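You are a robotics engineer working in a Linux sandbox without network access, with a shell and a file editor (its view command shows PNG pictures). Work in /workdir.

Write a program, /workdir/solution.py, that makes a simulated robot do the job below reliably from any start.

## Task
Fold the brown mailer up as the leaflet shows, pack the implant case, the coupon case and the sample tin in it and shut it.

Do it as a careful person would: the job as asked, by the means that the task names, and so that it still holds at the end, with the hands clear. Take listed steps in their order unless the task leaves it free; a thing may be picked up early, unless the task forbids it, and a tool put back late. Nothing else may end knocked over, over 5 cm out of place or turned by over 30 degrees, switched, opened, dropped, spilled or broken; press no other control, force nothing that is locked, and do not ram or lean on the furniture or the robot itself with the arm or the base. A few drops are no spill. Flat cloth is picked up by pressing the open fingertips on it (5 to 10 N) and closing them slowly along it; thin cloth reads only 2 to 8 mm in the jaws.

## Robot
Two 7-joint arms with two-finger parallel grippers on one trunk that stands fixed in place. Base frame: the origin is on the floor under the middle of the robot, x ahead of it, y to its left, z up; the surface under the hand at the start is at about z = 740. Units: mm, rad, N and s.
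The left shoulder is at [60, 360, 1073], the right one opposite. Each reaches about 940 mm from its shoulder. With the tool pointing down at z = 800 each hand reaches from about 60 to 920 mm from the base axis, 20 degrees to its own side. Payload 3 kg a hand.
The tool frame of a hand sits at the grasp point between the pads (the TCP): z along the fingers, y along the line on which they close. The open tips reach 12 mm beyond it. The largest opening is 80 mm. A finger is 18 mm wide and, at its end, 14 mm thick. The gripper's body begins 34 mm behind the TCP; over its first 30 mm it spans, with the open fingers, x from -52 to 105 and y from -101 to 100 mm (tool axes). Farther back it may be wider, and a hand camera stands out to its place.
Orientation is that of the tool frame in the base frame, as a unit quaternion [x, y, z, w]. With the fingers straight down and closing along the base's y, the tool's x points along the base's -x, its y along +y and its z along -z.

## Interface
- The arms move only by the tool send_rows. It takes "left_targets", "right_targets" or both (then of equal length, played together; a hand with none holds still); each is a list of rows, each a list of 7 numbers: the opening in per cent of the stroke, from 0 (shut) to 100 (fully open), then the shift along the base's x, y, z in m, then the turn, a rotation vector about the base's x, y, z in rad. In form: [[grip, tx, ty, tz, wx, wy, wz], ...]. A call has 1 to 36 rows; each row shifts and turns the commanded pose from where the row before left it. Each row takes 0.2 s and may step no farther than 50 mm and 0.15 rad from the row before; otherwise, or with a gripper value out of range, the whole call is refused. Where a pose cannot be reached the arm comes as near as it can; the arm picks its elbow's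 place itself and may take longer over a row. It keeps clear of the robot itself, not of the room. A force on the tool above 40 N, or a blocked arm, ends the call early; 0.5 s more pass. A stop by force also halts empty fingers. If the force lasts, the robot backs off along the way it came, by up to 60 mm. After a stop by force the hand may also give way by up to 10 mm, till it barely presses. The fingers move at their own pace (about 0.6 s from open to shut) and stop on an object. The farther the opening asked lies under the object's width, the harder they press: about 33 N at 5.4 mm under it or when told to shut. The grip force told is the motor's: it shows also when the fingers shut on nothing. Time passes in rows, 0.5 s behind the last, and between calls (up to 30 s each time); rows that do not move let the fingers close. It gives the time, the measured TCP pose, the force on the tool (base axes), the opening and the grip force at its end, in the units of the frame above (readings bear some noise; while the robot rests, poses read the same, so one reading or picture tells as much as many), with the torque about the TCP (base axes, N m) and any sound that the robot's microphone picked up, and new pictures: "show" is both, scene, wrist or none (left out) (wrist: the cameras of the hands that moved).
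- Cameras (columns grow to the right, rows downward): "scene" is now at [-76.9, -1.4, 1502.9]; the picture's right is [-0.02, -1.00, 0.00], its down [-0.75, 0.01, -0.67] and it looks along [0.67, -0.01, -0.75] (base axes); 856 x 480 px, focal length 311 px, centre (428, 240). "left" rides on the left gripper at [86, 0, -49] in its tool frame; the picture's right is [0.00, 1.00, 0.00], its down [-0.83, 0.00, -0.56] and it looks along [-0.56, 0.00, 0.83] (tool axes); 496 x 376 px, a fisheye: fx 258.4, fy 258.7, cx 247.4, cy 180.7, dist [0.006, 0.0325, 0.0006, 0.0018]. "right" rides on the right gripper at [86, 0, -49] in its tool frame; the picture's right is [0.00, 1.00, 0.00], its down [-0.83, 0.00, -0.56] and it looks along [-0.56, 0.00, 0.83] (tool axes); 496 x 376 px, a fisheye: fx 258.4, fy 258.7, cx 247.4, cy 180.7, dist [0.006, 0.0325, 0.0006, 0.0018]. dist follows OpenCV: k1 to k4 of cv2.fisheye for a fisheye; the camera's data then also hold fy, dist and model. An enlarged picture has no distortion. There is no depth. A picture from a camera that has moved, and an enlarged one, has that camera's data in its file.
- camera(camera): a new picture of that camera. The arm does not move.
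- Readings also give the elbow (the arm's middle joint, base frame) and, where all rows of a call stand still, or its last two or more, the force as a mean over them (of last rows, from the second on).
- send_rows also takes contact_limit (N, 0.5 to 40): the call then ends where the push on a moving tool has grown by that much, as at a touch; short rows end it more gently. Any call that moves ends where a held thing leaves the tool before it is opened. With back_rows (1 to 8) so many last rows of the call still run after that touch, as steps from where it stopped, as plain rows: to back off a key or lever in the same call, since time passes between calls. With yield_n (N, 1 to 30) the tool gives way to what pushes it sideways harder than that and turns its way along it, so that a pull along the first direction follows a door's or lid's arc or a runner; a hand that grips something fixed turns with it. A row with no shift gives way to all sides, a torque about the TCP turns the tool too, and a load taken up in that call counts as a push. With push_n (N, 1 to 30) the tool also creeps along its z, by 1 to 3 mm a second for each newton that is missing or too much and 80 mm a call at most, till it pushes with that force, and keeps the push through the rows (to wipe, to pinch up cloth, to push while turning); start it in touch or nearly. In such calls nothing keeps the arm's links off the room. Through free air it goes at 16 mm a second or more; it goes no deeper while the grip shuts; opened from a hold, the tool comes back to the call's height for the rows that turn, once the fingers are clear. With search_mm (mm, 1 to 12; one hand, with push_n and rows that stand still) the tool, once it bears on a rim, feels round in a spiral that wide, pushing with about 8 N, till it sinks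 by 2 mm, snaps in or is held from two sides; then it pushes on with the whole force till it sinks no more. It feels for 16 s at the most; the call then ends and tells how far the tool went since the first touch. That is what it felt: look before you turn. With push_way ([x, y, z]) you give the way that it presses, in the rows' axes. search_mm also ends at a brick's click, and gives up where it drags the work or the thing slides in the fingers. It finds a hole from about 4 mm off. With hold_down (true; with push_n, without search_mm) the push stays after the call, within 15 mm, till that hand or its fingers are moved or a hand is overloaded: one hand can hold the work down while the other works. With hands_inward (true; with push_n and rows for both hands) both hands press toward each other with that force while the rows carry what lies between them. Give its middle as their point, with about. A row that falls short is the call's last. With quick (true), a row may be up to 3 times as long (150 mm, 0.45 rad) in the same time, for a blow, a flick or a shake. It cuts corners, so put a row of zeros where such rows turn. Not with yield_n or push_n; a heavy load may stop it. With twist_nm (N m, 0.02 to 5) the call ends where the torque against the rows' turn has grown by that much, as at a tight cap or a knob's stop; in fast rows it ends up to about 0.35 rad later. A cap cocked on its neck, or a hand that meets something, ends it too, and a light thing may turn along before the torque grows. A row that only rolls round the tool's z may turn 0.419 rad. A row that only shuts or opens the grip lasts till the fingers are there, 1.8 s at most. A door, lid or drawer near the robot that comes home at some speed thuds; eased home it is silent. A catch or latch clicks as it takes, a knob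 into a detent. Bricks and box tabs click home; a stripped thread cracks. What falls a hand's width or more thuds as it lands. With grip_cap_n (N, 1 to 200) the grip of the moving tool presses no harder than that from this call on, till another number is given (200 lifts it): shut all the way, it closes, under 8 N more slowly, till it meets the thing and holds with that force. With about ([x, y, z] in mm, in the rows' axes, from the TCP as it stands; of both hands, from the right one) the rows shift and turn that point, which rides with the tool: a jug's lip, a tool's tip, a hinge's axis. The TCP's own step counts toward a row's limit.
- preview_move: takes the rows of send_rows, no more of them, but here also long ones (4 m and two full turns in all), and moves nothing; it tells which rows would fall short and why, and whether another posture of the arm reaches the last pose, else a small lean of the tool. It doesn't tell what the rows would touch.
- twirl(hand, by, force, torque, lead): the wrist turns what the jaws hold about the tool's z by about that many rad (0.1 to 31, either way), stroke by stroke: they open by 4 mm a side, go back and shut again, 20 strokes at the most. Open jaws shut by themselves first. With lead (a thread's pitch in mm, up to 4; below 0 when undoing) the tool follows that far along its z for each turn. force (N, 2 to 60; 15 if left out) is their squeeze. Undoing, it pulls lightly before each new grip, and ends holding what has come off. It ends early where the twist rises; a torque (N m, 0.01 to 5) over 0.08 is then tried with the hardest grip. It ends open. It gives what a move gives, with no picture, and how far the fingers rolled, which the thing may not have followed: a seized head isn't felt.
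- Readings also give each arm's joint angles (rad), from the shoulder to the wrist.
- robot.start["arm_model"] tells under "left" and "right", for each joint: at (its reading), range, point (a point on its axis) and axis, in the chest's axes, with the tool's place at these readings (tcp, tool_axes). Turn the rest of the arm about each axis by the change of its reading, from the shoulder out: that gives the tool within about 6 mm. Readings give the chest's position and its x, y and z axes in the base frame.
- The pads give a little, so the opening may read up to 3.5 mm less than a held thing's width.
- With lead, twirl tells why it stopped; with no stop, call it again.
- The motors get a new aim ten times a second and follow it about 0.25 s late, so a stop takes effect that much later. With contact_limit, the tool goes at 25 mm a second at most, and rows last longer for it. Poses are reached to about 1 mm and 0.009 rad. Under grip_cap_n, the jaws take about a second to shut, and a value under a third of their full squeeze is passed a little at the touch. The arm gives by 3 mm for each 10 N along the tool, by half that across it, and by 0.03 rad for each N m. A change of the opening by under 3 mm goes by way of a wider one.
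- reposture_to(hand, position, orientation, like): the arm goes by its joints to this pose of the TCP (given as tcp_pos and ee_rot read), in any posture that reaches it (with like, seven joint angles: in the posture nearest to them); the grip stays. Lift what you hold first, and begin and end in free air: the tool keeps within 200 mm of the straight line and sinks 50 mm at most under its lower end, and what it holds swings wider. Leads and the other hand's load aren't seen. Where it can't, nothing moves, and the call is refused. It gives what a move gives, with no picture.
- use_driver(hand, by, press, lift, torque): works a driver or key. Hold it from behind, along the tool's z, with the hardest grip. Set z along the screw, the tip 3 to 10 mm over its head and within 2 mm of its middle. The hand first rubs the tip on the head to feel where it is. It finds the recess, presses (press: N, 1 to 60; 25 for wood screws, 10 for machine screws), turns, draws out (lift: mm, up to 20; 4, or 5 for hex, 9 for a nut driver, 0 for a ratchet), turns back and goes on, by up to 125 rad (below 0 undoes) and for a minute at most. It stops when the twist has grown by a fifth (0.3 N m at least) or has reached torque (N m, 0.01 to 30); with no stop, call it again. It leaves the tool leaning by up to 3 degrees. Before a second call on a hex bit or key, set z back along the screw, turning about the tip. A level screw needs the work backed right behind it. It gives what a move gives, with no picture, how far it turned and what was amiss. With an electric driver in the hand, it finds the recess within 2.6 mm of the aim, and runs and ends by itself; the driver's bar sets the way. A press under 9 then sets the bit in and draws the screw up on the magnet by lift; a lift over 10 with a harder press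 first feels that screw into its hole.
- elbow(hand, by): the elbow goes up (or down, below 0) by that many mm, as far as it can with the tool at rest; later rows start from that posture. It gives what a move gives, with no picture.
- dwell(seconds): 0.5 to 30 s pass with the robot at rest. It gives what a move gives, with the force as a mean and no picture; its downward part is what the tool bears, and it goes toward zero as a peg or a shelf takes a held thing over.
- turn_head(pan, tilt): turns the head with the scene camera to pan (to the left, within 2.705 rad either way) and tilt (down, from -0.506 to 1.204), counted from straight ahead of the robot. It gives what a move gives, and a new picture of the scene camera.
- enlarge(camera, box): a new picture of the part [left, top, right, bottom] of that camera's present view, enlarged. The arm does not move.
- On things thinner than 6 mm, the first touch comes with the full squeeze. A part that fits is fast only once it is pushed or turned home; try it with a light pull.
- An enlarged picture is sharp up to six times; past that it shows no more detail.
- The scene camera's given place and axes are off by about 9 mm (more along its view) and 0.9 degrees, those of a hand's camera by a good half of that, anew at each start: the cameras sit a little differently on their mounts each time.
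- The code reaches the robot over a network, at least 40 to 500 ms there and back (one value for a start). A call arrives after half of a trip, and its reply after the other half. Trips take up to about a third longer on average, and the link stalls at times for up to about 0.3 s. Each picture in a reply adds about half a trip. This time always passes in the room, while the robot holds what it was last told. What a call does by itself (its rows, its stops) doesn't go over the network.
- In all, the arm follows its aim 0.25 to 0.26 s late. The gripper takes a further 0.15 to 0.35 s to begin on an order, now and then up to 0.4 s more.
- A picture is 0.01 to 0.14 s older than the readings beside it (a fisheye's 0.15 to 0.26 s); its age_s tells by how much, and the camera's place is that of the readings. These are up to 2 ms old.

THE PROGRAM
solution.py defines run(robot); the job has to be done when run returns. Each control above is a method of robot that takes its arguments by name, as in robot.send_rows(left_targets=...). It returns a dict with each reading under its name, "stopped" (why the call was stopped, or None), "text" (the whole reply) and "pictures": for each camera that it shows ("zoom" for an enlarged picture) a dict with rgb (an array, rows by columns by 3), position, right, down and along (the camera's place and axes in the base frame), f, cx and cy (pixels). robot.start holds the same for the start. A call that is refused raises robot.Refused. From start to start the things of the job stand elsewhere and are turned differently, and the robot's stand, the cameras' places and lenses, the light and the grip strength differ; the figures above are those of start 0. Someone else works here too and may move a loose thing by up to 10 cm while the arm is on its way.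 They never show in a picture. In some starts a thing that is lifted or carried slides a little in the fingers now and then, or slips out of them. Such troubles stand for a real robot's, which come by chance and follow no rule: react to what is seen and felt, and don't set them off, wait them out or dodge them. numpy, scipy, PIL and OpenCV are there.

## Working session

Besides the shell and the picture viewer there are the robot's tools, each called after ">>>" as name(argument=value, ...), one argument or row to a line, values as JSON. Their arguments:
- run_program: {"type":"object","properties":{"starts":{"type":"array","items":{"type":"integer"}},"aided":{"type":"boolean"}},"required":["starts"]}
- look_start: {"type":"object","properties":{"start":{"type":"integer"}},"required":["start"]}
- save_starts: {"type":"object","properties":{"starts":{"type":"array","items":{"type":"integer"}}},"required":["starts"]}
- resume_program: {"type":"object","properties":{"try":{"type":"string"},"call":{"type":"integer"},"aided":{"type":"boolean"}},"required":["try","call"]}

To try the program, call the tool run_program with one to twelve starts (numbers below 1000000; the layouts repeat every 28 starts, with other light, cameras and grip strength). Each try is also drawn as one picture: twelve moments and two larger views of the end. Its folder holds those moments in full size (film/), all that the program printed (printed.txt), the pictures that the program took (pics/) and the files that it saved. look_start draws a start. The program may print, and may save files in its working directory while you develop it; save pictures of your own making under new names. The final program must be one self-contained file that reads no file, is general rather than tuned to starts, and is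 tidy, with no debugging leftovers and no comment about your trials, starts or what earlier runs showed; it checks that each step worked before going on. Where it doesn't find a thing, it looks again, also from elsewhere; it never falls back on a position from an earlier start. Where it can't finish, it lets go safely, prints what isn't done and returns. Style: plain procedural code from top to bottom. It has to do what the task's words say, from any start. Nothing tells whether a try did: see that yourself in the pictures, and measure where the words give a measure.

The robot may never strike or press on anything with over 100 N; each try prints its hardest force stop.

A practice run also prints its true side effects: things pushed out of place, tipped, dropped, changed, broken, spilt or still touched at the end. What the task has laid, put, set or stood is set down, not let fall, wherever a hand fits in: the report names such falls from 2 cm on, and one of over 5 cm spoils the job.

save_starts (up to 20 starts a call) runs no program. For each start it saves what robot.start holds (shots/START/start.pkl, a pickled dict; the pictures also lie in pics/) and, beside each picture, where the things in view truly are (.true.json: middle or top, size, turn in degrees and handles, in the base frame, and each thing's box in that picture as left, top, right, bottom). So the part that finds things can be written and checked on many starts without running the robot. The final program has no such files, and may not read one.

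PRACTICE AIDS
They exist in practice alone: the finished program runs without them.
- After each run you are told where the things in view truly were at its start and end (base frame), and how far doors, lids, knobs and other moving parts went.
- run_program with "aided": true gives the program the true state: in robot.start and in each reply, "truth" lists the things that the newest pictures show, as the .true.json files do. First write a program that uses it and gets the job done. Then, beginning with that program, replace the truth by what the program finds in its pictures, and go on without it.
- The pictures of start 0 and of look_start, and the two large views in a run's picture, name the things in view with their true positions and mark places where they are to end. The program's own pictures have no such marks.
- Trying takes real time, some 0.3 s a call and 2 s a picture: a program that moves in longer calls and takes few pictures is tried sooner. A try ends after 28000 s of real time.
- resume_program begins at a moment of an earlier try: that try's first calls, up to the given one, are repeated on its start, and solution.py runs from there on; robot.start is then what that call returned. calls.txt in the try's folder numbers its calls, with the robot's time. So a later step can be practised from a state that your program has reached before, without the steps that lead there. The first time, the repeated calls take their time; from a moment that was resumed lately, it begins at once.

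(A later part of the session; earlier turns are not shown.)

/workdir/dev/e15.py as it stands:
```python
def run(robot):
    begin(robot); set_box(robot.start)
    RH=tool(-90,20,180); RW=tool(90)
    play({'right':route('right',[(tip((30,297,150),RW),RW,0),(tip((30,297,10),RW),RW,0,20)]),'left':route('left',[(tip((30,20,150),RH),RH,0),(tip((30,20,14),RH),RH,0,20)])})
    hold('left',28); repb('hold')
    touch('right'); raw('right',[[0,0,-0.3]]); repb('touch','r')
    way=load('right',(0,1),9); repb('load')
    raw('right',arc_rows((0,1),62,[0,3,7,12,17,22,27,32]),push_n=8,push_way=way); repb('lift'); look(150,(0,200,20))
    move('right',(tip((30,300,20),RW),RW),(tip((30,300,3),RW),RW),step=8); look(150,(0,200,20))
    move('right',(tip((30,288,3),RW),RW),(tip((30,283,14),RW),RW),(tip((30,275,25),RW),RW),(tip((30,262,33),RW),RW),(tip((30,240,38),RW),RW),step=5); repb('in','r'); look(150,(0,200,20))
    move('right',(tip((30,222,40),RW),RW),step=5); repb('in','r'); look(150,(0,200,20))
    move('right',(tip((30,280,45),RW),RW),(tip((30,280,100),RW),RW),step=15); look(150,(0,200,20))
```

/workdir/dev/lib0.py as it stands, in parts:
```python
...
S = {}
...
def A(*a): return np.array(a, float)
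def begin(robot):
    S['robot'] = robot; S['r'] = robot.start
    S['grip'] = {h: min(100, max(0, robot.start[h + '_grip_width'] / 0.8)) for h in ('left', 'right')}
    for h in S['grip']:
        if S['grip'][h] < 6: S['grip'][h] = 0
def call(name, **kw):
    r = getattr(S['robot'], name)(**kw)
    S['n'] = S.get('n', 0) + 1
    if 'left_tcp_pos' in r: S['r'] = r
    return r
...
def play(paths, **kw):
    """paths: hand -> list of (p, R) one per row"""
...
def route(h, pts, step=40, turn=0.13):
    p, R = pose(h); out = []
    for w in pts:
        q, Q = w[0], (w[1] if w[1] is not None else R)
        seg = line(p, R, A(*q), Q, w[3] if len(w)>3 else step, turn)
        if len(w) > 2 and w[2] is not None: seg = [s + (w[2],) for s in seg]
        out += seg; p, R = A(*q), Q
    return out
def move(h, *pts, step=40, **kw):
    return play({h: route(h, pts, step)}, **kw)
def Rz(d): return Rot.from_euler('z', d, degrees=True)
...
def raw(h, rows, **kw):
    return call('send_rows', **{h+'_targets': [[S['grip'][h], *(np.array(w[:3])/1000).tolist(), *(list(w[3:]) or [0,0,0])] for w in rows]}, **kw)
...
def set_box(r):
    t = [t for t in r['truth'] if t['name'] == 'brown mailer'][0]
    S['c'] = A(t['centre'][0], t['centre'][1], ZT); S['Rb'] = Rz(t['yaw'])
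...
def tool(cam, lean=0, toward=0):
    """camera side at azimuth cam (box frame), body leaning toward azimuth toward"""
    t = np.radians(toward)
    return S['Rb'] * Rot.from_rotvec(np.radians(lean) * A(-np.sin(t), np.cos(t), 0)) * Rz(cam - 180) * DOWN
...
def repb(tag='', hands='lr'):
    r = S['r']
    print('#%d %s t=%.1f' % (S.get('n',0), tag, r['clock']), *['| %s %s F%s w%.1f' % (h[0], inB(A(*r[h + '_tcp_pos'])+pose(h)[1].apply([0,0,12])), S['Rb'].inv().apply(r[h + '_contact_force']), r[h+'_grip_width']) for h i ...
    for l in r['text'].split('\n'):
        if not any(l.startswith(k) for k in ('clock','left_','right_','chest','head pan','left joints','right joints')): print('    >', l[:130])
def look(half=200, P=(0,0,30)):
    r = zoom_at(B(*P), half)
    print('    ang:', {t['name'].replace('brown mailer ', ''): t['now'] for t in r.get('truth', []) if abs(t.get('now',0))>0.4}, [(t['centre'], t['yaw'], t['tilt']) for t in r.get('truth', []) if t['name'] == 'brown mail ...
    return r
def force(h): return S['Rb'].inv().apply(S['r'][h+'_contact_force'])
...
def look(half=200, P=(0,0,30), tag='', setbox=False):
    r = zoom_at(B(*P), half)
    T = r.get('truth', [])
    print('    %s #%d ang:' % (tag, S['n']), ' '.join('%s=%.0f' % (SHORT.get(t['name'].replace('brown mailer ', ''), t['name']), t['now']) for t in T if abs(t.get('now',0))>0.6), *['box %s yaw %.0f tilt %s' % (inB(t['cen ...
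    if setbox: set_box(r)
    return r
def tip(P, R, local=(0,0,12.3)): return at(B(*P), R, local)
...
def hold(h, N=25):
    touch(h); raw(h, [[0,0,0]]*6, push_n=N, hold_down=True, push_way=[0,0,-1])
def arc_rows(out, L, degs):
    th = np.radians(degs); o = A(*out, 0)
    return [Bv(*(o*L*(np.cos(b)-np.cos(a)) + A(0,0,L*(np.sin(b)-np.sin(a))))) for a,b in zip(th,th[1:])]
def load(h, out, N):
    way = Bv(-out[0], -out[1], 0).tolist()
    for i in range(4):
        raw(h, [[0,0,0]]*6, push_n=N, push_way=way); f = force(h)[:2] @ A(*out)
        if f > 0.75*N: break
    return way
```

View /workdir/runs/021_start1/film.png

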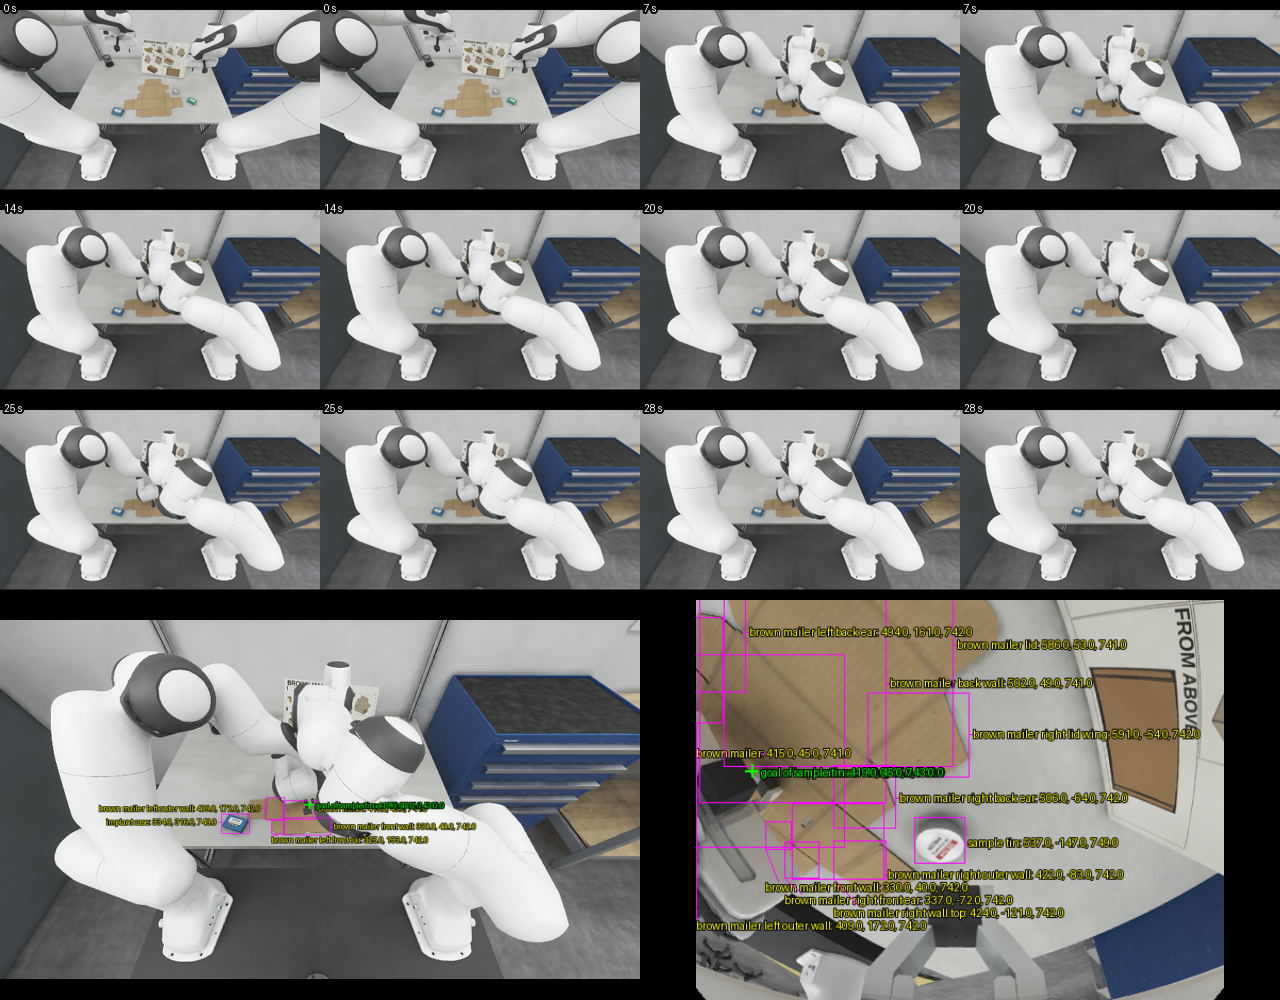

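```bash
cd /workdir && cat > dev/arm.py <<'E'
SIDE = {'left': 1, 'right': -1}
def other(h): return 'left' if h == 'right' else 'right'
def rodrigues(a, t):
    K = np.array([[0, -a[2], a[1]], [a[2], 0, -a[0]], [-a[1], a[0], 0]])
    return np.eye(3) + np.sin(t) * K + (1 - np.cos(t)) * K @ K
def arm_setup(start):
    S['arm'] = {}
    C, c = np.array(start['chest axes']).T, A(*start['chest position'])
    for h, m in start['arm_model'].items():
        if h not in SIDE: continue
        ax = np.array(m['axis']) @ C.T
        S['arm'][h] = dict(at=A(*m['at']), lim=np.array(m['range']), pt=np.array(m['point']) @ C.T + c, ax=ax / np.linalg.norm(ax, axis=1)[:, None],
                           tcp=C @ A(*m['tcp']) + c, R=C @ np.array(m['tool_axes']).T)
def fk(h, q):
    m = S['arm'][h]; R, t = np.eye(3), np.zeros(3); pts, axes = [], []
    for p, a, d in zip(m['pt'], m['ax'], q - m['at']):
        pts.append(R @ p + t); axes.append(R @ a)
        Q = rodrigues(a, d); t = t + R @ (p - Q @ p); R = R @ Q
    return np.array(pts), np.array(axes), R @ m['tcp'] + t, R @ m['R']
def swivel(h, pts):
    d = pts[4] - pts[0]; d /= np.linalg.norm(d)
    out = np.cross([0, 0, 1], d); out /= np.linalg.norm(out); up = np.cross(d, out)
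    e = pts[3] - pts[0]
    return np.arctan2(SIDE[h] * e @ out, e @ up)
def ik(h, p, R, q, tilt=None, n=40):
    lim = S['arm'][h]['lim']; M = R.as_matrix(); q = q.copy()
    for _ in range(n):
        pts, axes, t, T = fk(h, q)
        e = np.r_[(p - t) / 300, Rot.from_matrix(M @ T.T).as_rotvec()]
        J = np.vstack([np.cross(axes, t - pts).T / 300, axes.T])
        if tilt is not None:
            s = swivel(h, pts)
            g = [(swivel(h, fk(h, q + 1e-4 * np.eye(7)[i])[0]) - s) / 1e-4 if i < 4 else 0 for i in range(7)]
            J, e = np.vstack([J, g]), np.r_[e, tilt - s]
        if np.abs(e).max() < 1e-3: return q
        dq = J.T @ np.linalg.solve(J @ J.T + 1e-3 * np.eye(len(e)), e)
        q = np.clip(q + dq / max(1, np.abs(dq).max() / 0.5), lim[:, 0], lim[:, 1])
    return None
def margin(h, q):
    lim = S['arm'][h]['lim']; return np.minimum(q - lim[:, 0], lim[:, 1] - q)
def posture(h, p, R, tilts=(25, 40, 10, 55, -5)):
    best = None
    for k, tilt in enumerate(tilts):
        for q7 in (-2.4, -0.8, 0.8):
            q = ik(h, p, R, A(0.2, 0.3 * SIDE[h] * -1 * -1, 0, 2.0, 0, 1.0, q7), np.radians(tilt))
            if q is None: continue
            cost = 0.1 * k + np.sum(np.maximum(0, 0.5 - margin(h, q)) ** 2) * 4 + 0.05 * (q[0] ** 2 + q[2] ** 2)
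            if best is None or cost < best[0]: best = cost, q
    return None if best is None else best[1]
def spheres(h, q):
    pts, axes, t, T = fk(h, q); z = T[:, 2]
    seg = [(pts[1], pts[3], 65), (pts[3], pts[4], 62), (pts[4], t - 207 * z, 58), (t - 250 * z, t - 130 * z, 52)]
    return [(a + (b - a) * s, r) for a, b, r in seg for s in np.linspace(0, 1, 8)]
def gap(ql, qr):
    a, b = spheres('left', ql), spheres('right', qr)
    return min(np.linalg.norm(p - q) - r - s for p, r in a for q, s in b)
def joints(h): return A(*S['r'][h + '_joint angles'])
E
cat > dev/t_arm.py <<'E'
import pickle,sys
exec(open('dev/lib0.py').read()); exec(open('dev/arm.py').read())
np.set_printoptions(precision=2)
st=pickle.load(open('shots/1/start.pkl','rb')); arm_setup(st); S['r']=st
for h in SIDE:
    q=joints(h); pts,ax,t,T=fk(h,q); print(h,q,t,st[h+'_tcp_pos'],pts[3],st[h+'_elbow'],np.degrees(swivel(h,pts)))
    print(T.round(2), Rot.from_quat(st[h+'_ee_rot']).as_matrix().round(2))
S['c']=A(415,44,740); S['Rb']=Rz(-87)
RH=tool(-90,20,180); RW=tool(90)
for tl in (0,15,30,45,60):
    ql=posture('left',tip((30,20,5),RH),RH,(tl,)); qr=posture('right',tip((30,297,5),RW),RW,(tl,))
    print(tl,ql,qr,None if ql is None or qr is None else gap(ql,qr))
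E
time python3 dev/t_arm.py; grep -n "" runs/021_start1/calls.txt | head -3; ls runs/021_start1
```

```text
left [ 0.13  0.07  0.08  1.96 -0.01  1.11  0.21] [ 621.62  241.8  1080.29] [621.7, 242.0, 1080.2] [ 162.82  339.99 1382.31] [163.0, 339.2, 1382.1] 0.3507078909431462
[[-1. -0.  0.]
 [-0.  1.  0.]
 [-0.  0. -1.]] [[-1.  0.  0.]
 [ 0.  1.  0.]
 [ 0.  0. -1.]]
right [ 0.09 -0.07  0.08  2.39  0.01  0.82  0.16] [ 538.16 -279.58  985.58] [538.4, -279.2, 985.2] [ 118.58 -348.22 1394.07] [117.1, -347.3, 1390.1] -0.3386566862904718
[[-1. -0.  0.]
 [-0.  1. -0.]
 [-0. -0. -1.]] [[-1.  0.  0.]
 [ 0.  1.  0.]
 [ 0.  0. -1.]]
0 [ 0.81  0.53  0.    2.29  1.36  0.23 -0.46] [ 0.54  1.11  0.    1.13 -0.    0.9  -2.66] 86.59324382759044
15 [ 0.31  0.58  0.47  2.37  0.86  0.01 -0.12] [ 0.35  1.14  0.29  1.12 -0.33  0.93 -2.52] 103.82058900139151
30 [-0.25  0.81  0.7   2.3  -1.28  0.16  1.56] None None
45 [-0.47  1.    0.91  2.28 -1.5   0.38  1.65] None None
60 [-0.63  1.21  1.06  2.28 -1.64  0.6   1.65] None None
1:1 4.5 s send_rows
2:2 7.1 s send_rows
3:3 9.0 s send_rows
calls.txt
film
film.png
pics
printed.txt
solution.py
real	0m0.775s
user	0m0.933s
sys	0m0.020s
```

```bash
cd /workdir && sed -i 's/A(0.2, 0.3 \* SIDE\[h\] \* -1 \* -1, 0, 2.0, 0, 1.0, q7)/A(0.2, 0.3, 0.2, 2.0, 0, 1.0, q7)/; s/tilts=(25, 40, 10, 55, -5)/tilts=(15, 5, 25, 35, -5)/' dev/arm.py && cat >> dev/arm.py <<'E'
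def goto(h, p, R, grip=None):
    if 'arm' not in S: arm_setup(S['robot'].start if 'arm_model' in S['robot'].start else ARM0)
    q = posture(h, p, R)
    if grip is not None and grip != S['grip'][h]:
        S['grip'][h] = grip; raw(h, [[0, 0, 0]])
    r = call('reposture_to', hand=h, position=[float(x) for x in p], orientation=R.as_quat().tolist(), like=q.tolist())
    if np.abs(joints(h) - q).max() > 0.3: print('   posture differs', h, q, joints(h))
    return r
E
python3 - <<'E'
import pickle
st=pickle.load(open('/workdir/shots/1/start.pkl','rb'))
open('/workdir/dev/arm.py','a').write('ARM0 = '+repr({k:st[k] for k in ('arm_model','chest axes','chest position')})+'\n')
E
cat > mk.sh <<'E'
#!/bin/sh
cat dev/lib0.py dev/arm.py dev/$1.py > solution.py
E
chmod +x mk.sh
python3 - <<'E'
s=open('/workdir/dev/e15.py').read()
a=s.index("    play({'right'"); b=s.index("    hold('left'")
s=s[:a]+"""    goto('right',tip((30,297,120),RW),RW,0); repb('goto'); goto('left',tip((30,20,120),RH),RH,0); repb('goto')
    play({'right':route('right',[(tip((30,297,10),RW),RW,0,20)]),'left':route('left',[(tip((30,20,14),RH),RH,0,20)])})
"""+s[b:]
open('/workdir/dev/e15.py','w').write(s)
E
./mk.sh e15
```

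```text
(no output)
```

>>> run_program(
  starts=[1],
  aided=true,
)

```text
start 1: the program ran to its end; ended at 42 s after 23 calls; force stops 0; side effects: lab box is still touched; picture: runs/022_start1/film.png
truly, at the start (base frame, mm): brown mailer middle [415.0, 44.0, 741.0], turned -87.0 degrees; implant case middle [334.0, 316.0, 749.0], turned 72.0 degrees; brown mailer inside top [419.0, 45.0, 743.0], turned -87.0 degrees; coupon case middle [433.0, -270.0, 748.0], turned 51.0 degrees; sample tin middle [537.0, -147.0, 749.0], turned -161.0 degrees; brown mailer right inner wall middle [425.0, -158.0, 741.0], turned to -0.0 degrees (shut 90.0, open 0.0); brown mailer right wall top middle [424.0, -121.0, 741.0], turned to -0.0 degrees (shut 90.0, open 0.0); brown mailer right back ear middle [505.0, -64.0, 741.0], turned to 0.0 degrees (shut 90.0, open 0.0); brown mailer right outer wall middle [422.0, -83.0, 741.0], turned to -0.0 degrees (shut 90.0, open 0.0); brown mailer right lid wing middle [590.0, -54.0, 741.0], turned to 0.0 degrees (shut 90.0, open 0.0); brown mailer left lid wing middle [579.0, 160.0, 741.0], turned to 0.0 degrees (shut 90.0, open 0.0); brown mailer left back ear middle [494.0, 161.0, 741.0], turned to 0.0 degrees (shut 90.0, open 0.0); brown mailer right front ear middle [336.0, -72.0, 741.0], turned to -0.0 degrees (shut 90.0, open 0.0); brown mailer tuck flap middle [666.0, 57.0, 741.0], turned to -0.0 degrees (shut 90.0, open 0.0); brown mailer lid middle [585.0, 53.0, 741.0], turned to -0.0 degrees (shut 90.0, open 0.0); brown mailer left inner wall middle [405.0, 247.0, 741.0], turned to -0.0 degrees (shut 90.0, open 0.0)
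truly, at the end (base frame, mm): brown mailer middle [416.0, 44.0, 741.0], turned -87.0 degrees; implant case middle [334.0, 316.0, 749.0], turned 72.0 degrees; brown mailer inside top [420.0, 44.0, 743.0], turned -87.0 degrees; coupon case middle [433.0, -270.0, 748.0], turned 51.0 degrees; sample tin middle [537.0, -147.0, 749.0], turned -161.0 degrees; brown mailer back wall middle [502.0, 49.0, 741.0], turned to 0.0 degrees (shut 90.0, open 0.0); brown mailer right outer wall middle [422.0, -84.0, 741.0], turned to 0.0 degrees (shut 90.0, open 0.0); brown mailer right back ear middle [506.0, -64.0, 742.0], turned to 0.0 degrees (shut 90.0, open 0.0); brown mailer front wall middle [330.0, 40.0, 741.0], turned to 0.0 degrees (shut 90.0, open 0.0); brown mailer tuck flap middle [666.0, 57.0, 742.0], turned to -0.0 degrees (shut 90.0, open 0.0); brown mailer right front ear middle [337.0, -73.0, 742.0], turned to 0.0 degrees (shut 90.0, open 0.0); brown mailer right wall top middle [424.0, -121.0, 742.0], turned to -0.0 degrees (shut 90.0, open 0.0); brown mailer lid middle [586.0, 53.0, 742.0], turned to -0.0 degrees (shut 90.0, open 0.0); brown mailer left back ear middle [494.0, 161.0, 742.0], turned to 0.0 degrees (shut 90.0, open 0.0); brown mailer left outer wall middle [409.0, 172.0, 741.0], turned to 0.0 degrees (shut 90.0, open 0.0); brown mailer right lid wing middle [591.0, -54.0, 742.0], turned to 0.0 degrees (shut 90.0, open 0.0)
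truly, parts that move: brown mailer right inner wall turns from 90 (shut) to 0 (open) degrees: -0 at the start, -0 to -0 on the way, -0 at the end; brown mailer right wall top turns from 90 (shut) to 0 (open) degrees: -0 at the start, -0 to -0 on the way, -0 at the end; brown mailer right back ear turns from 90 (shut) to 0 (open) degrees: 0 at the start, 0 to 0 on the way, 0 at the end; brown mailer right outer wall turns from 90 (shut) to 0 (open) degrees: -0 at the start, -0 to -0 on the way, 0 at the end; brown mailer right lid wing turns from 90 (shut) to 0 (open) degrees: 0 at the start, 0 to 0 on the way, 0 at the end; brown mailer left lid wing turns from 90 (shut) to 0 (open) degrees: 0 at the start, 0 to 0 on the way, -0 at the end; brown mailer left back ear turns from 90 (shut) to 0 (open) degrees: 0 at the start, 0 to 0 on the way, 0 at the end; brown mailer right front ear turns from 90 (shut) to 0 (open) degrees: -0 at the start, -0 to -0 on the way, 0 at the end
#2 goto t=5.9 | l [-186.6  217.   328.3] F[ 0.2 -0.  -1. ] w79.9 | r [ 29.9 296.5 119.7] F[1.3 0.9 0.3] w0.0
#4 goto t=10.0 | l [ 30.4  19.4 120.5] F[-0.1  0.   0.6] w0.0 | r [ 30.1 296.5 119.8] F[-0.2  0.5 -0.3] w0.0
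#7 hold t=15.9 | l [29.  20.5  4.7] F[-4.1 -5.7 26.1] w0.0 | r [ 29.4 297.7  11.5] F[1.1 0.1 0.1] w0.0
#9 touch t=18.5 | r [ 29.  297.7   9.7] F[-0.2  0.1  0.4] w0.0
#13 load t=25.9 | l [29.2 20.7  4.7] F[-3.1 -6.4 27.5] w0.0 | r [ 29.8 223.2   9.9] F[0.3 1.  0. ] w0.0
#14 lift t=28.0 | l [29.3 20.9  4.7] F[-3.6 -5.9 28. ] w0.0 | r [ 29.8 193.5  42.3] F[0.7 0.8 0.5] w0.0
     #15 ang:  box [0. 0. 1.] yaw -87 tilt 0
     #17 ang:  box [0.1 1.  1. ] yaw -87 tilt 0
#18 in t=37.6 | r [ 30.2 240.7  38.9] F[ 0.6 -0.5  0.4] w0.0
     #19 ang:  box [0.1 1.  1. ] yaw -87 tilt 0
#20 in t=39.3 | r [ 29.7 220.6  39.6] F[-0.  -0.9 -0.4] w0.0
     #21 ang:  box [0.1 1.  1. ] yaw -87 tilt 0
     #23 ang:  box [0.1 1.  1. ] yaw -87 tilt 0
```

```bash
cd /workdir && cat >> dev/lib0.py <<'E'
def touch(h, N=3, **kw):
    for i in range(4):
        raw(h, [[0,0,0]]*5, push_n=N, push_way=[0,0,-1], **kw)
        if force(h)[2] > 0.6*N: return
    print('no touch')
def hold(h, N=25):
    touch(h); touch(h, N, hold_down=True)
E
sed -i "s/touch('right'); raw('right',\[\[0,0,-0.3\]\]); repb/touch('right'); repb/" dev/e15.py; ./mk.sh e15
```

```text
(no output)
```

>>> resume_program(
  try="022_start1",
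  call=0,
  aided=true,
)

```text
refused: call: 1 to 23 in that try
```

>>> run_program(
  starts=[1],
  aided=true,
)

```text
start 1: the program ran to its end; ended at 44 s after 24 calls; force stops 0; side effects: lab box is still touched; picture: runs/023_start1/film.png
truly, at the start (base frame, mm): brown mailer middle [415.0, 44.0, 741.0], turned -87.0 degrees; implant case middle [334.0, 316.0, 749.0], turned 72.0 degrees; brown mailer inside top [419.0, 45.0, 743.0], turned -87.0 degrees; coupon case middle [433.0, -270.0, 748.0], turned 51.0 degrees; sample tin middle [537.0, -147.0, 749.0], turned -161.0 degrees; brown mailer right inner wall middle [425.0, -158.0, 741.0], turned to -0.0 degrees (shut 90.0, open 0.0); brown mailer right wall top middle [424.0, -121.0, 741.0], turned to -0.0 degrees (shut 90.0, open 0.0); brown mailer right back ear middle [505.0, -64.0, 741.0], turned to 0.0 degrees (shut 90.0, open 0.0); brown mailer right outer wall middle [422.0, -83.0, 741.0], turned to -0.0 degrees (shut 90.0, open 0.0); brown mailer right lid wing middle [590.0, -54.0, 741.0], turned to 0.0 degrees (shut 90.0, open 0.0); brown mailer left lid wing middle [579.0, 160.0, 741.0], turned to 0.0 degrees (shut 90.0, open 0.0); brown mailer left back ear middle [494.0, 161.0, 741.0], turned to 0.0 degrees (shut 90.0, open 0.0); brown mailer right front ear middle [336.0, -72.0, 741.0], turned to -0.0 degrees (shut 90.0, open 0.0); brown mailer tuck flap middle [666.0, 57.0, 741.0], turned to -0.0 degrees (shut 90.0, open 0.0); brown mailer lid middle [585.0, 53.0, 741.0], turned to -0.0 degrees (shut 90.0, open 0.0); brown mailer left inner wall middle [405.0, 247.0, 741.0], turned to -0.0 degrees (shut 90.0, open 0.0)
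truly, at the end (base frame, mm): brown mailer middle [416.0, 44.0, 741.0], turned -87.0 degrees; implant case middle [334.0, 316.0, 749.0], turned 72.0 degrees; brown mailer inside top [420.0, 44.0, 743.0], turned -87.0 degrees; coupon case middle [433.0, -270.0, 748.0], turned 51.0 degrees; sample tin middle [537.0, -147.0, 749.0], turned -161.0 degrees; brown mailer back wall middle [502.0, 49.0, 741.0], turned to 0.0 degrees (shut 90.0, open 0.0); brown mailer right outer wall middle [422.0, -84.0, 741.0], turned to 0.0 degrees (shut 90.0, open 0.0); brown mailer right back ear middle [506.0, -64.0, 742.0], turned to 0.0 degrees (shut 90.0, open 0.0); brown mailer front wall middle [330.0, 40.0, 741.0], turned to 0.0 degrees (shut 90.0, open 0.0); brown mailer tuck flap middle [666.0, 57.0, 742.0], turned to -0.0 degrees (shut 90.0, open 0.0); brown mailer right front ear middle [337.0, -73.0, 742.0], turned to 0.0 degrees (shut 90.0, open 0.0); brown mailer right wall top middle [424.0, -121.0, 742.0], turned to -0.0 degrees (shut 90.0, open 0.0); brown mailer lid middle [586.0, 53.0, 742.0], turned to -0.0 degrees (shut 90.0, open 0.0); brown mailer left back ear middle [494.0, 161.0, 742.0], turned to 0.0 degrees (shut 90.0, open 0.0); brown mailer left outer wall middle [409.0, 172.0, 741.0], turned to 0.0 degrees (shut 90.0, open 0.0); brown mailer right lid wing middle [591.0, -54.0, 742.0], turned to 0.0 degrees (shut 90.0, open 0.0)
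truly, parts that move: brown mailer right inner wall turns from 90 (shut) to 0 (open) degrees: -0 at the start, -0 to -0 on the way, -0 at the end; brown mailer right wall top turns from 90 (shut) to 0 (open) degrees: -0 at the start, -0 to -0 on the way, -0 at the end; brown mailer right back ear turns from 90 (shut) to 0 (open) degrees: 0 at the start, 0 to 0 on the way, 0 at the end; brown mailer right outer wall turns from 90 (shut) to 0 (open) degrees: -0 at the start, -0 to -0 on the way, 0 at the end; brown mailer right lid wing turns from 90 (shut) to 0 (open) degrees: 0 at the start, 0 to 0 on the way, 0 at the end; brown mailer left lid wing turns from 90 (shut) to 0 (open) degrees: 0 at the start, 0 to 0 on the way, -0 at the end; brown mailer left back ear turns from 90 (shut) to 0 (open) degrees: 0 at the start, 0 to 0 on the way, 0 at the end; brown mailer right front ear turns from 90 (shut) to 0 (open) degrees: -0 at the start, -0 to -0 on the way, 0 at the end
#2 goto t=5.9 | l [-186.6  217.   328.2] F[ 0.2 -0.  -1.1] w79.9 | r [ 30.1 296.9 119.6] F[1.3 1.  0.2] w0.0
#4 goto t=10.3 | l [ 30.4  19.9 120.2] F[-0.2  0.   0.7] w0.0 | r [ 30.2 296.8 119.7] F[-0.2  0.5 -0.3] w0.0
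#8 hold t=17.3 | l [28.9 20.5  4.8] F[-4.4 -5.6 28.7] w0.0 | r [ 29.3 296.5  11.5] F[-0.3 -0.3  0.4] w0.0
#10 touch t=20.6 | r [ 29.  296.7   5.5] F[-0.4 -1.6  3. ] w0.0
#14 load t=28.1 | l [29.1 20.8  4.8] F[-2.7 -4.2 28.4] w0.0 | r [ 30.  221.5   5.2] F[-0.4  0.   0. ] w0.0
#15 lift t=30.2 | l [29.2 20.9  4.8] F[-2.7 -5.1 27.8] w0.0 | r [ 29.6 191.8  37.4] F[-0.3 -0.3  0.3] w0.0
     #16 ang:  box [0.1 1.  1. ] yaw -87 tilt 0
     #18 ang:  box [0.1 1.  1. ] yaw -87 tilt 0
#19 in t=39.2 | r [ 28.5 240.6  38.2] F[ 0.4 -0.3 -0.3] w0.0
     #20 ang:  box [0.1 1.  1. ] yaw -87 tilt 0
#21 in t=40.9 | r [ 30.9 221.9  40.8] F[-0.  -0.3 -0.4] w0.0
     #22 ang:  box [0.1 1.  1. ] yaw -87 tilt 0
     #24 ang:  box [0.1 1.  1. ] yaw -87 tilt 0
```

```bash
cd /workdir && ls runs/023_start1/film; cat runs/023_start1/calls.txt | head -12 | tr '\n' ';'; grep -o '"name": "leaflet"[^}]*' shots/1/pics/000_scene.true.json;  python3 -c "
import json
d=json.load(open('shots/1/pics/000_scene.true.json'))
d=[v for v in d.values() if isinstance(v,list)][0]
print([t for t in d if 'mailer' not in t['name']])"; python3 mont.py 23 2 1.2 'film/04*' 'film/06*'
```

```text
00_0s.png
01_6s.png
02_6s.png
03_12s.png
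04_17s.png
05_23s.png
06_23s.png
07_28s.png
08_35s.png
09_41s.png
10_41s.png
11_44s.png
1 1.4 s send_rows;2 5.9 s reposture_to;3 7.8 s send_rows;4 10.3 s reposture_to;5 12.2 s send_rows;6 13.8 s send_rows;7 15.6 s send_rows;8 17.3 s send_rows;9 18.9 s send_rows;10 20.6 s send_rows;11 22.5 s send_rows;12 24.4 s send_rows;[{'name': 'implant case', 'centre': [334.0, 316.0, 749.0], 'size': [82.0, 54.0, 18.0], 'yaw': 72.0, 'tilt': 0, 'foot_top_z': [740.0, 758.0], 'box': [297, 259, 333, 285]}, {'name': 'coupon case', 'centre': [433.0, -270.0, 748.0], 'size': [66.0, 44.0, 17.0], 'yaw': 51.0, 'tilt': 0, 'foot_top_z': [740.0, 757.0], 'box': [500, 233, 527, 255]}, {'name': 'sample tin', 'centre': [537.0, -147.0, 749.0], 'size': [52.0, 52.0, 18.0], 'yaw': -161.0, 'tilt': 0, 'foot_top_z': [740.0, 758.0], 'box': [462, 210, 479, 225]}]
(1536, 480) 2
```

View /workdir/pics/m.png

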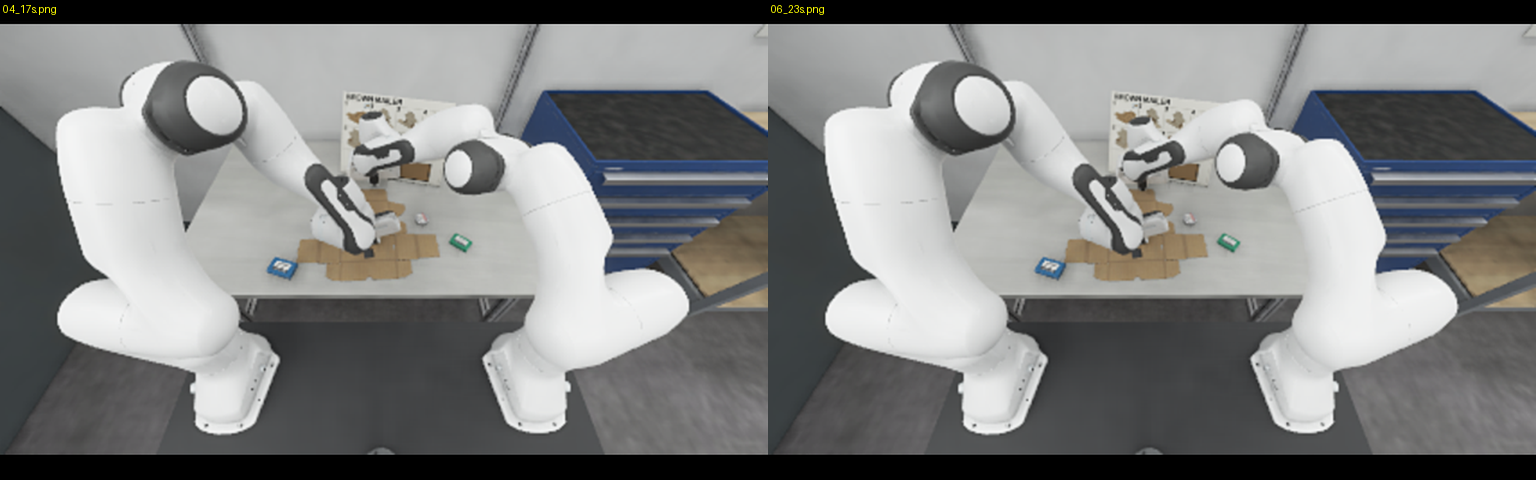

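```bash
cd /workdir && sed -i "s/RW=tool(90)/RW=tool(-90)/" dev/e15.py; ./mk.sh e15
```

```text
(no output)
```

>>> run_program(
  starts=[1],
  aided=true,
)

```text
start 1: the program ran to its end; ended at 34 s after 21 calls; force stops 0; side effects: lab box is still touched; picture: runs/024_start1/film.png
truly, at the start (base frame, mm): brown mailer middle [415.0, 44.0, 741.0], turned -87.0 degrees; implant case middle [334.0, 316.0, 749.0], turned 72.0 degrees; brown mailer inside top [419.0, 45.0, 743.0], turned -87.0 degrees; coupon case middle [433.0, -270.0, 748.0], turned 51.0 degrees; sample tin middle [537.0, -147.0, 749.0], turned -161.0 degrees; brown mailer right inner wall middle [425.0, -158.0, 741.0], turned to -0.0 degrees (shut 90.0, open 0.0); brown mailer right wall top middle [424.0, -121.0, 741.0], turned to -0.0 degrees (shut 90.0, open 0.0); brown mailer right back ear middle [505.0, -64.0, 741.0], turned to 0.0 degrees (shut 90.0, open 0.0); brown mailer right outer wall middle [422.0, -83.0, 741.0], turned to -0.0 degrees (shut 90.0, open 0.0); brown mailer right lid wing middle [590.0, -54.0, 741.0], turned to 0.0 degrees (shut 90.0, open 0.0); brown mailer left lid wing middle [579.0, 160.0, 741.0], turned to 0.0 degrees (shut 90.0, open 0.0); brown mailer left back ear middle [494.0, 161.0, 741.0], turned to 0.0 degrees (shut 90.0, open 0.0); brown mailer right front ear middle [336.0, -72.0, 741.0], turned to -0.0 degrees (shut 90.0, open 0.0); brown mailer tuck flap middle [666.0, 57.0, 741.0], turned to -0.0 degrees (shut 90.0, open 0.0); brown mailer lid middle [585.0, 53.0, 741.0], turned to -0.0 degrees (shut 90.0, open 0.0); brown mailer left inner wall middle [405.0, 247.0, 741.0], turned to -0.0 degrees (shut 90.0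, open 0.0)
truly, at the end (base frame, mm): brown mailer middle [415.0, 44.0, 741.0], turned -87.0 degrees; implant case middle [334.0, 316.0, 749.0], turned 72.0 degrees; brown mailer inside top [419.0, 44.0, 743.0], turned -87.0 degrees; coupon case middle [433.0, -270.0, 748.0], turned 51.0 degrees; sample tin middle [537.0, -147.0, 749.0], turned -161.0 degrees; brown mailer back wall middle [501.0, 49.0, 742.0], turned to 0.1 degrees (shut 90.0, open 0.0); brown mailer right outer wall middle [422.0, -84.0, 741.0], turned to 0.0 degrees (shut 90.0, open 0.0); brown mailer right back ear middle [505.0, -64.0, 742.0], turned to 0.0 degrees (shut 90.0, open 0.0); brown mailer front wall middle [330.0, 40.0, 741.0], turned to 0.0 degrees (shut 90.0, open 0.0); brown mailer tuck flap middle [666.0, 57.0, 743.0], turned to 1.1 degrees (shut 90.0, open 0.0); brown mailer right front ear middle [337.0, -72.0, 742.0], turned to 0.0 degrees (shut 90.0, open 0.0); brown mailer right wall top middle [424.0, -121.0, 742.0], turned to -0.0 degrees (shut 90.0, open 0.0); brown mailer lid middle [586.0, 53.0, 742.0], turned to 0.2 degrees (shut 90.0, open 0.0); brown mailer left back ear middle [494.0, 161.0, 742.0], turned to 0.0 degrees (shut 90.0, open 0.0); leaflet middle [837.0, -48.0, 873.0], turned -101.0 degrees; brown mailer left outer wall middle [409.0, 172.0, 741.0], turned to 0.0 degrees (shut 90.0, open 0.0)
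truly, parts that move: brown mailer right inner wall turns from 90 (shut) to 0 (open) degrees: -0 at the start, -0 to -0 on the way, -0 at the end; brown mailer right wall top turns from 90 (shut) to 0 (open) degrees: -0 at the start, -0 to -0 on the way, -0 at the end; brown mailer right back ear turns from 90 (shut) to 0 (open) degrees: 0 at the start, 0 to 0 on the way, 0 at the end; brown mailer right outer wall turns from 90 (shut) to 0 (open) degrees: -0 at the start, -0 to -0 on the way, 0 at the end; brown mailer right lid wing turns from 90 (shut) to 0 (open) degrees: 0 at the start, 0 to 0 on the way, 0 at the end; brown mailer left lid wing turns from 90 (shut) to 0 (open) degrees: 0 at the start, 0 to 0 on the way, 0 at the end; brown mailer left back ear turns from 90 (shut) to 0 (open) degrees: 0 at the start, 0 to 0 on the way, 0 at the end; brown mailer right front ear turns from 90 (shut) to 0 (open) degrees: -0 at the start, -0 to -0 on the way, 0 at the end
#2 goto t=4.3 | l [-186.7  216.9  328.3] F[ 0.2 -0.1 -1. ] w79.9 | r [ 30.  297.  119.6] F[1.2 0.9 0.3] w0.0
#4 goto t=8.6 | l [ 30.   20.3 119.8] F[-0.2  0.1  0.7] w0.0 | r [ 30.2 297.  120.2] F[ 1.1  0.1 -0.3] w0.0
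#8 hold t=15.6 | l [29.7 20.2  4.8] F[-3.6 -6.7 29.2] w0.0 | r [ 30.  296.5  10.7] F[0.7 0.8 0.4] w0.0
#10 touch t=18.9 | r [ 29.5 296.9   0.3] F[ 0.2 -0.2  3.5] w0.0
#11 load t=20.8 | l [29.8 20.4  4.8] F[-3.4 -6.8 28.2] w0.0 | r [ 29.8 291.9   0.3] F[-1.2  7.7  1.6] w0.0
#12 lift t=22.9 | l [29.9 20.4  4.8] F[-2.9 -5.9 28.4] w0.0 | r [ 29.7 289.1  32.7] F[-1.5 10.4  1.6] w0.0
     #13 ang: T=3 B=3 Lid=7 box [0. 0. 1.] yaw -87 tilt 0
     #15 ang: T=1 box [0. 0. 1.] yaw -87 tilt 0
#16 in t=29.2 | r [ 30.6 241.6  38.7] F[-0.3 -0.1 -0.1] w0.0
     #17 ang: T=1 box [0. 0. 1.] yaw -87 tilt 0
#18 in t=31.1 | r [ 30.2 221.3  41.4] F[-0.  -0.2 -0.6] w0.0
     #19 ang: T=1 box [0. 0. 1.] yaw -87 tilt 0
     #21 ang: T=1 box [0. 0. 1.] yaw -87 tilt 0
```

```bash
cd /workdir && cat > dev/card.py <<'E'
def mirror(poly): return [(-u, v) for u, v in poly][::-1]
def rect(u0, u1, v0, v1): return [(u0, v0), (u1, v0), (u1, v1), (u0, v1)]
def make_panels():
    P = {'base': (None, None, None, rect(-93.5, 93.5, -51.5, 51.5)),
         'F': ('base', (0, -51.5), (-1, 0), rect(-90, 90, -120.5, -51.5)),
         'B': ('base', (0, 51.5), (1, 0), rect(-90, 90, 51.5, 120.5)),
         'Lid': ('B', (0, 120.5), (1, 0), rect(-82, 82, 120.5, 220)),
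         'T': ('Lid', (0, 220), (1, 0), [(-76.7, 220), (76.7, 220), (76.7, 262), (74, 272), (67, 279.3), (57, 282), (-57, 282), (-67, 279.3), (-74, 272), (-76.7, 262)])}
    ear = [(90, 54), (137.4, 54), (137.4, 103), (113, 117), (90, 118)]
    for s, n in ((1, 'R'), (-1, 'L')):
        m = (lambda p: p) if s > 0 else mirror
        P['e' + n + 'B'] = ('B', (s * 90, 0), (0, -s), m(ear))
        P['e' + n + 'F'] = ('F', (s * 90, 0), (0, -s), m([(u, -v) for u, v in ear][::-1]))
        P['o' + n] = ('base', (s * 93.5, 0), (0, -s), m(rect(93.5, 162.5, -52.5, 52.5)))
        P['t' + n] = ('o' + n, (s * 162.5, 0), (0, -s), m(rect(162.5, 169.3, -50, 50)))
        P['i' + n] = ('t' + n, (s * 169.3, 0), (0, -s), m([(169.3, -48.3), (236, -45.5), (236, 45.5), (169.3, 48.3)]))
        P['w' + n] = ('Lid', (s * 82, 0), (0, -s), m([(82, 122), (100, 125), (116, 133), (131, 146), (142.3, 163), (142.3, 192), (82, 212.5)]))
    return P
PANELS = make_panels()
def frames(ang):
    """panel -> (R, t): flat point (u, v, z) -> box frame"""
    out = {}
    for n, (parent, p, a, _) in PANELS.items():
        if parent is None: out[n] = np.eye(3), np.zeros(3); continue
        Q = rodrigues(A(*a, 0), np.radians(ang.get(n, 0))); p = A(*p, 1.5); R, t = out[parent]
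        out[n] = R @ Q, t + R @ (p - Q @ p)
    return out
def on(n, u, v, ang, z=1.5):
    R, t = frames(ang)[n]; return R @ A(u, v, z) + t
E
cat > dev/geo.py <<'E'
exec(open('/workdir/dev/lib0.py').read()); exec(open('/workdir/dev/arm.py').read()); exec(open('/workdir/dev/card.py').read())
S['c']=A(0,0,0); S['Rb']=Rz(0)
def _samples(poly):
    poly=np.array(poly,float); pts=[]
    for a,b in zip(poly,np.roll(poly,-1,0)):
        n=int(np.linalg.norm(b-a)/2.5)+1; pts+=[a+(b-a)*k/n for k in range(n)]
    lo,hi=poly.min(0),poly.max(0)
    pts+=[(u,v) for u in np.arange(lo[0],hi[0],5) for v in np.arange(lo[1],hi[1],5) if cv2.pointPolygonTest(poly.astype(np.float32),(float(u),float(v)),False)>0]
    return np.c_[np.array(pts),np.full(len(pts),1.5)]
SAMP={n:_samples(p[3]) for n,p in PANELS.items()}
def sd_box(P,lo,hi):
    c=(A(*lo)+A(*hi))/2; d=np.abs(P-c)-(A(*hi)-A(*lo))/2
    return np.linalg.norm(np.maximum(d,0),axis=1)+np.minimum(d.max(1),0)
def sd_seg(P,a,b,r):
    a,b=A(*a),A(*b); s=np.clip((P-a)@(b-a)/max((b-a)@(b-a),1e-9),0,1); return np.linalg.norm(P-a-s[:,None]*(b-a),axis=1)-r
def sd_cyl(P,z0,z1,r):
    d=np.c_[np.hypot(P[:,0],P[:,1])-r,np.abs(P[:,2]-(z0+z1)/2)-abs(z1-z0)/2]
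    return np.linalg.norm(np.maximum(d,0),axis=1)+np.minimum(d.max(1),0)
def hand_sd(P,w):
    Q=P.copy(); Q[:,1]=np.abs(Q[:,1])-w/2
    return {'tip':sd_box(Q,(-9,0,-8),(9,14,12.3)),
            'finger':np.minimum(sd_box(Q,(-9.5,2,-22),(9.5,20,-8)),sd_box(Q,(-10.5,0,-36),(10.5,26,-22))),
            'body':np.minimum(sd_box(P,(-23,-101,-70),(23,101,-34)),sd_box(P,(-31,-101,-103),(31,101,-70))),
            'bb':sd_box(P,(-52,-22,-88),(-20,22,-42)),
            'cam':np.minimum(sd_seg(P,(88,0,-54),(88,0,-54),22),sd_seg(P,(88,0,-60),(35,0,-105),7)),
            'wrist':sd_cyl(P,-260,-108,52)}
def hand_pts(w):
    g=np.mgrid[-60:116:4,-104:105:4,-262:16:4].reshape(3,-1).T.astype(float)
    d=np.min(list(hand_sd(g,w).values()),0); return g[(d<=0)&(d>-4.1)]
_HP={}
def clear(p,R,w,ang,thr=6,skip=()):
    """p,R: tcp pose in box frame"""
    out=[]; F=frames(ang); M=R.as_matrix()
    for n,P in SAMP.items():
        L=((P@F[n][0].T+F[n][1])-p)@M
        for part,d in hand_sd(L,w).items():
            if d.min()-1.5<thr and (part,n) not in skip: out.append('%s-%s %.0f'%(part,n,d.min()-1.5))
    k=round(w/4)*4
    if k not in _HP: _HP[k]=hand_pts(k)
    H=_HP[k]; z=(H@M.T+p)[:,2]; zb=z[H[:,2]<-30].min()
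    if zb<thr+4: out.append('table %.0f'%zb)
    return ', '.join(out)
def apart(p1,R1,w1,p2,R2,w2):
    k=round(w1/4)*4
    if k not in _HP: _HP[k]=hand_pts(k)
    L=(R1.apply(_HP[k])+p1-p2)@R2.as_matrix(); D=hand_sd(L,w2); n=min(D,key=lambda n:D[n].min())
    return '%s %.0f'%(n,D[n].min())
E
cat > /tmp/t.py <<'E'
exec(open('/workdir/dev/geo.py').read())
RH=tool(-90,15,-90); pH=tip((0,142,3),RH)
print(clear(pH,RH,0,{}))
for T,v,z,l in ((0,291,0,0),(35,281,30,0),(60,262,36,8),(90,231,40,15),(110,214,38,15)):
    R=tool(90,l,90); p=tip((0,v,z),R); print(T,clear(p,R,0,{'T':T}),'|',apart(p,R,0,pH,RH,0))
RH=tool(0,10,0); pH=tip((200,0,3),RH,(0,0,12.3))
for Bk,L,T in ((0,0,90),(30,0,60),(60,0,30),(80,-30,40),(110,-55,35),(135,-70,25),(157,-75,8)):
    a={'B':Bk,'Lid':L,'T':T,'F':50}; R=tool(180); P=on('T',0,266,a); print(Bk,P,clear(P,R,3,a),'|',clear(pH,RH,80,a),'|',apart(P,R,3,pH,RH,80))
E
python3 /tmp/t.py
```

```text
tip-Lid -2
0 tip-T -2 | bb 61
35 tip-T -0 | bb 53
60 tip-T 3, finger-T 3 | bb 46
90 tip-T 1, finger-T 6 | bb 26
110 tip-T -1 | bb 9
0 [  0.  220.   47.5] tip-T 0, finger-T 2 | tip-iR -2 | body 159
30 [  0.  197.4 131.8] tip-T 0, finger-T 2 | tip-iR -2 | body 166
60 [  0.  135.8 193.4] tip-T 0, finger-T 2 | tip-iR -2 | wrist 166
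80 [  0.  127.4 191.7] tip-T 0, finger-T 2 | tip-iR -2 | wrist 163
110 [  0.   85.  193.8] tip-T 0, finger-T 2 | tip-iR -2 | wrist 145
135 [  0.   44.8 186.5] tip-T 0, finger-T 2 | tip-iR -2 | wrist 135
157 [  0.    1.8 173. ] tip-T 0, finger-T 2 | tip-iR -2 | wrist 131
```

```bash
cd /workdir && sed -i 's#dev/arm.py#dev/arm.py dev/card.py#' mk.sh && cat > dev/e16.py <<'E'
def run(robot):
    begin(robot); set_box(robot.start)
    RH=tool(-90,15,-90); RW=tool(90)
    goto('left',tip((0,297,120),RW),RW,0); goto('right',tip((0,142,120),RH),RH,0); repb('goto')
    play({'left':route('left',[(tip((0,297,8),RW),RW,0,20)]),'right':route('right',[(tip((0,142,12),RH),RH,0,20)])})
    hold('right',28); repb('hold')
    touch('left'); repb('touch','l')
    way=load('left',(0,1),9); repb('load')
    raw('left',arc_rows((0,1),62,[0,3,7,12,17,22,27,32,37]),push_n=8,push_way=way); repb('lift'); look(150,(0,200,20))
    def W(v,z,l): R=tool(90,l,90); return (tip((0,v,z),R),R)
    move('left',W(260,36,8),W(231,40,15),W(216,38,15),step=5); repb('in','l'); look(150,(0,200,20))
    move('left',W(275,45,10),W(275,130,0),step=15); look(150,(0,200,20),setbox=True)
    raw('right',[[0,0,20]]*6)
    RH=tool(0,10,0); goto('right',tip((200,0,120),RH),RH,100); move('right',(tip((200,0,12),RH),RH),step=25); hold('right',15); repb('hold')
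    R=tool(180); goto('left',tip((0,240,130),R),R,100)
    move('left',(tip((0,236,34),R),R,100,25),(tip((0,220,34),R),R,60,4),(tip((0,220,34),R),R,0)); raw('left',[[0,0,0]]*3); repb('pinch'); look(200,(0,130,50))
E
./mk.sh e16
```

```text
(no output)
```

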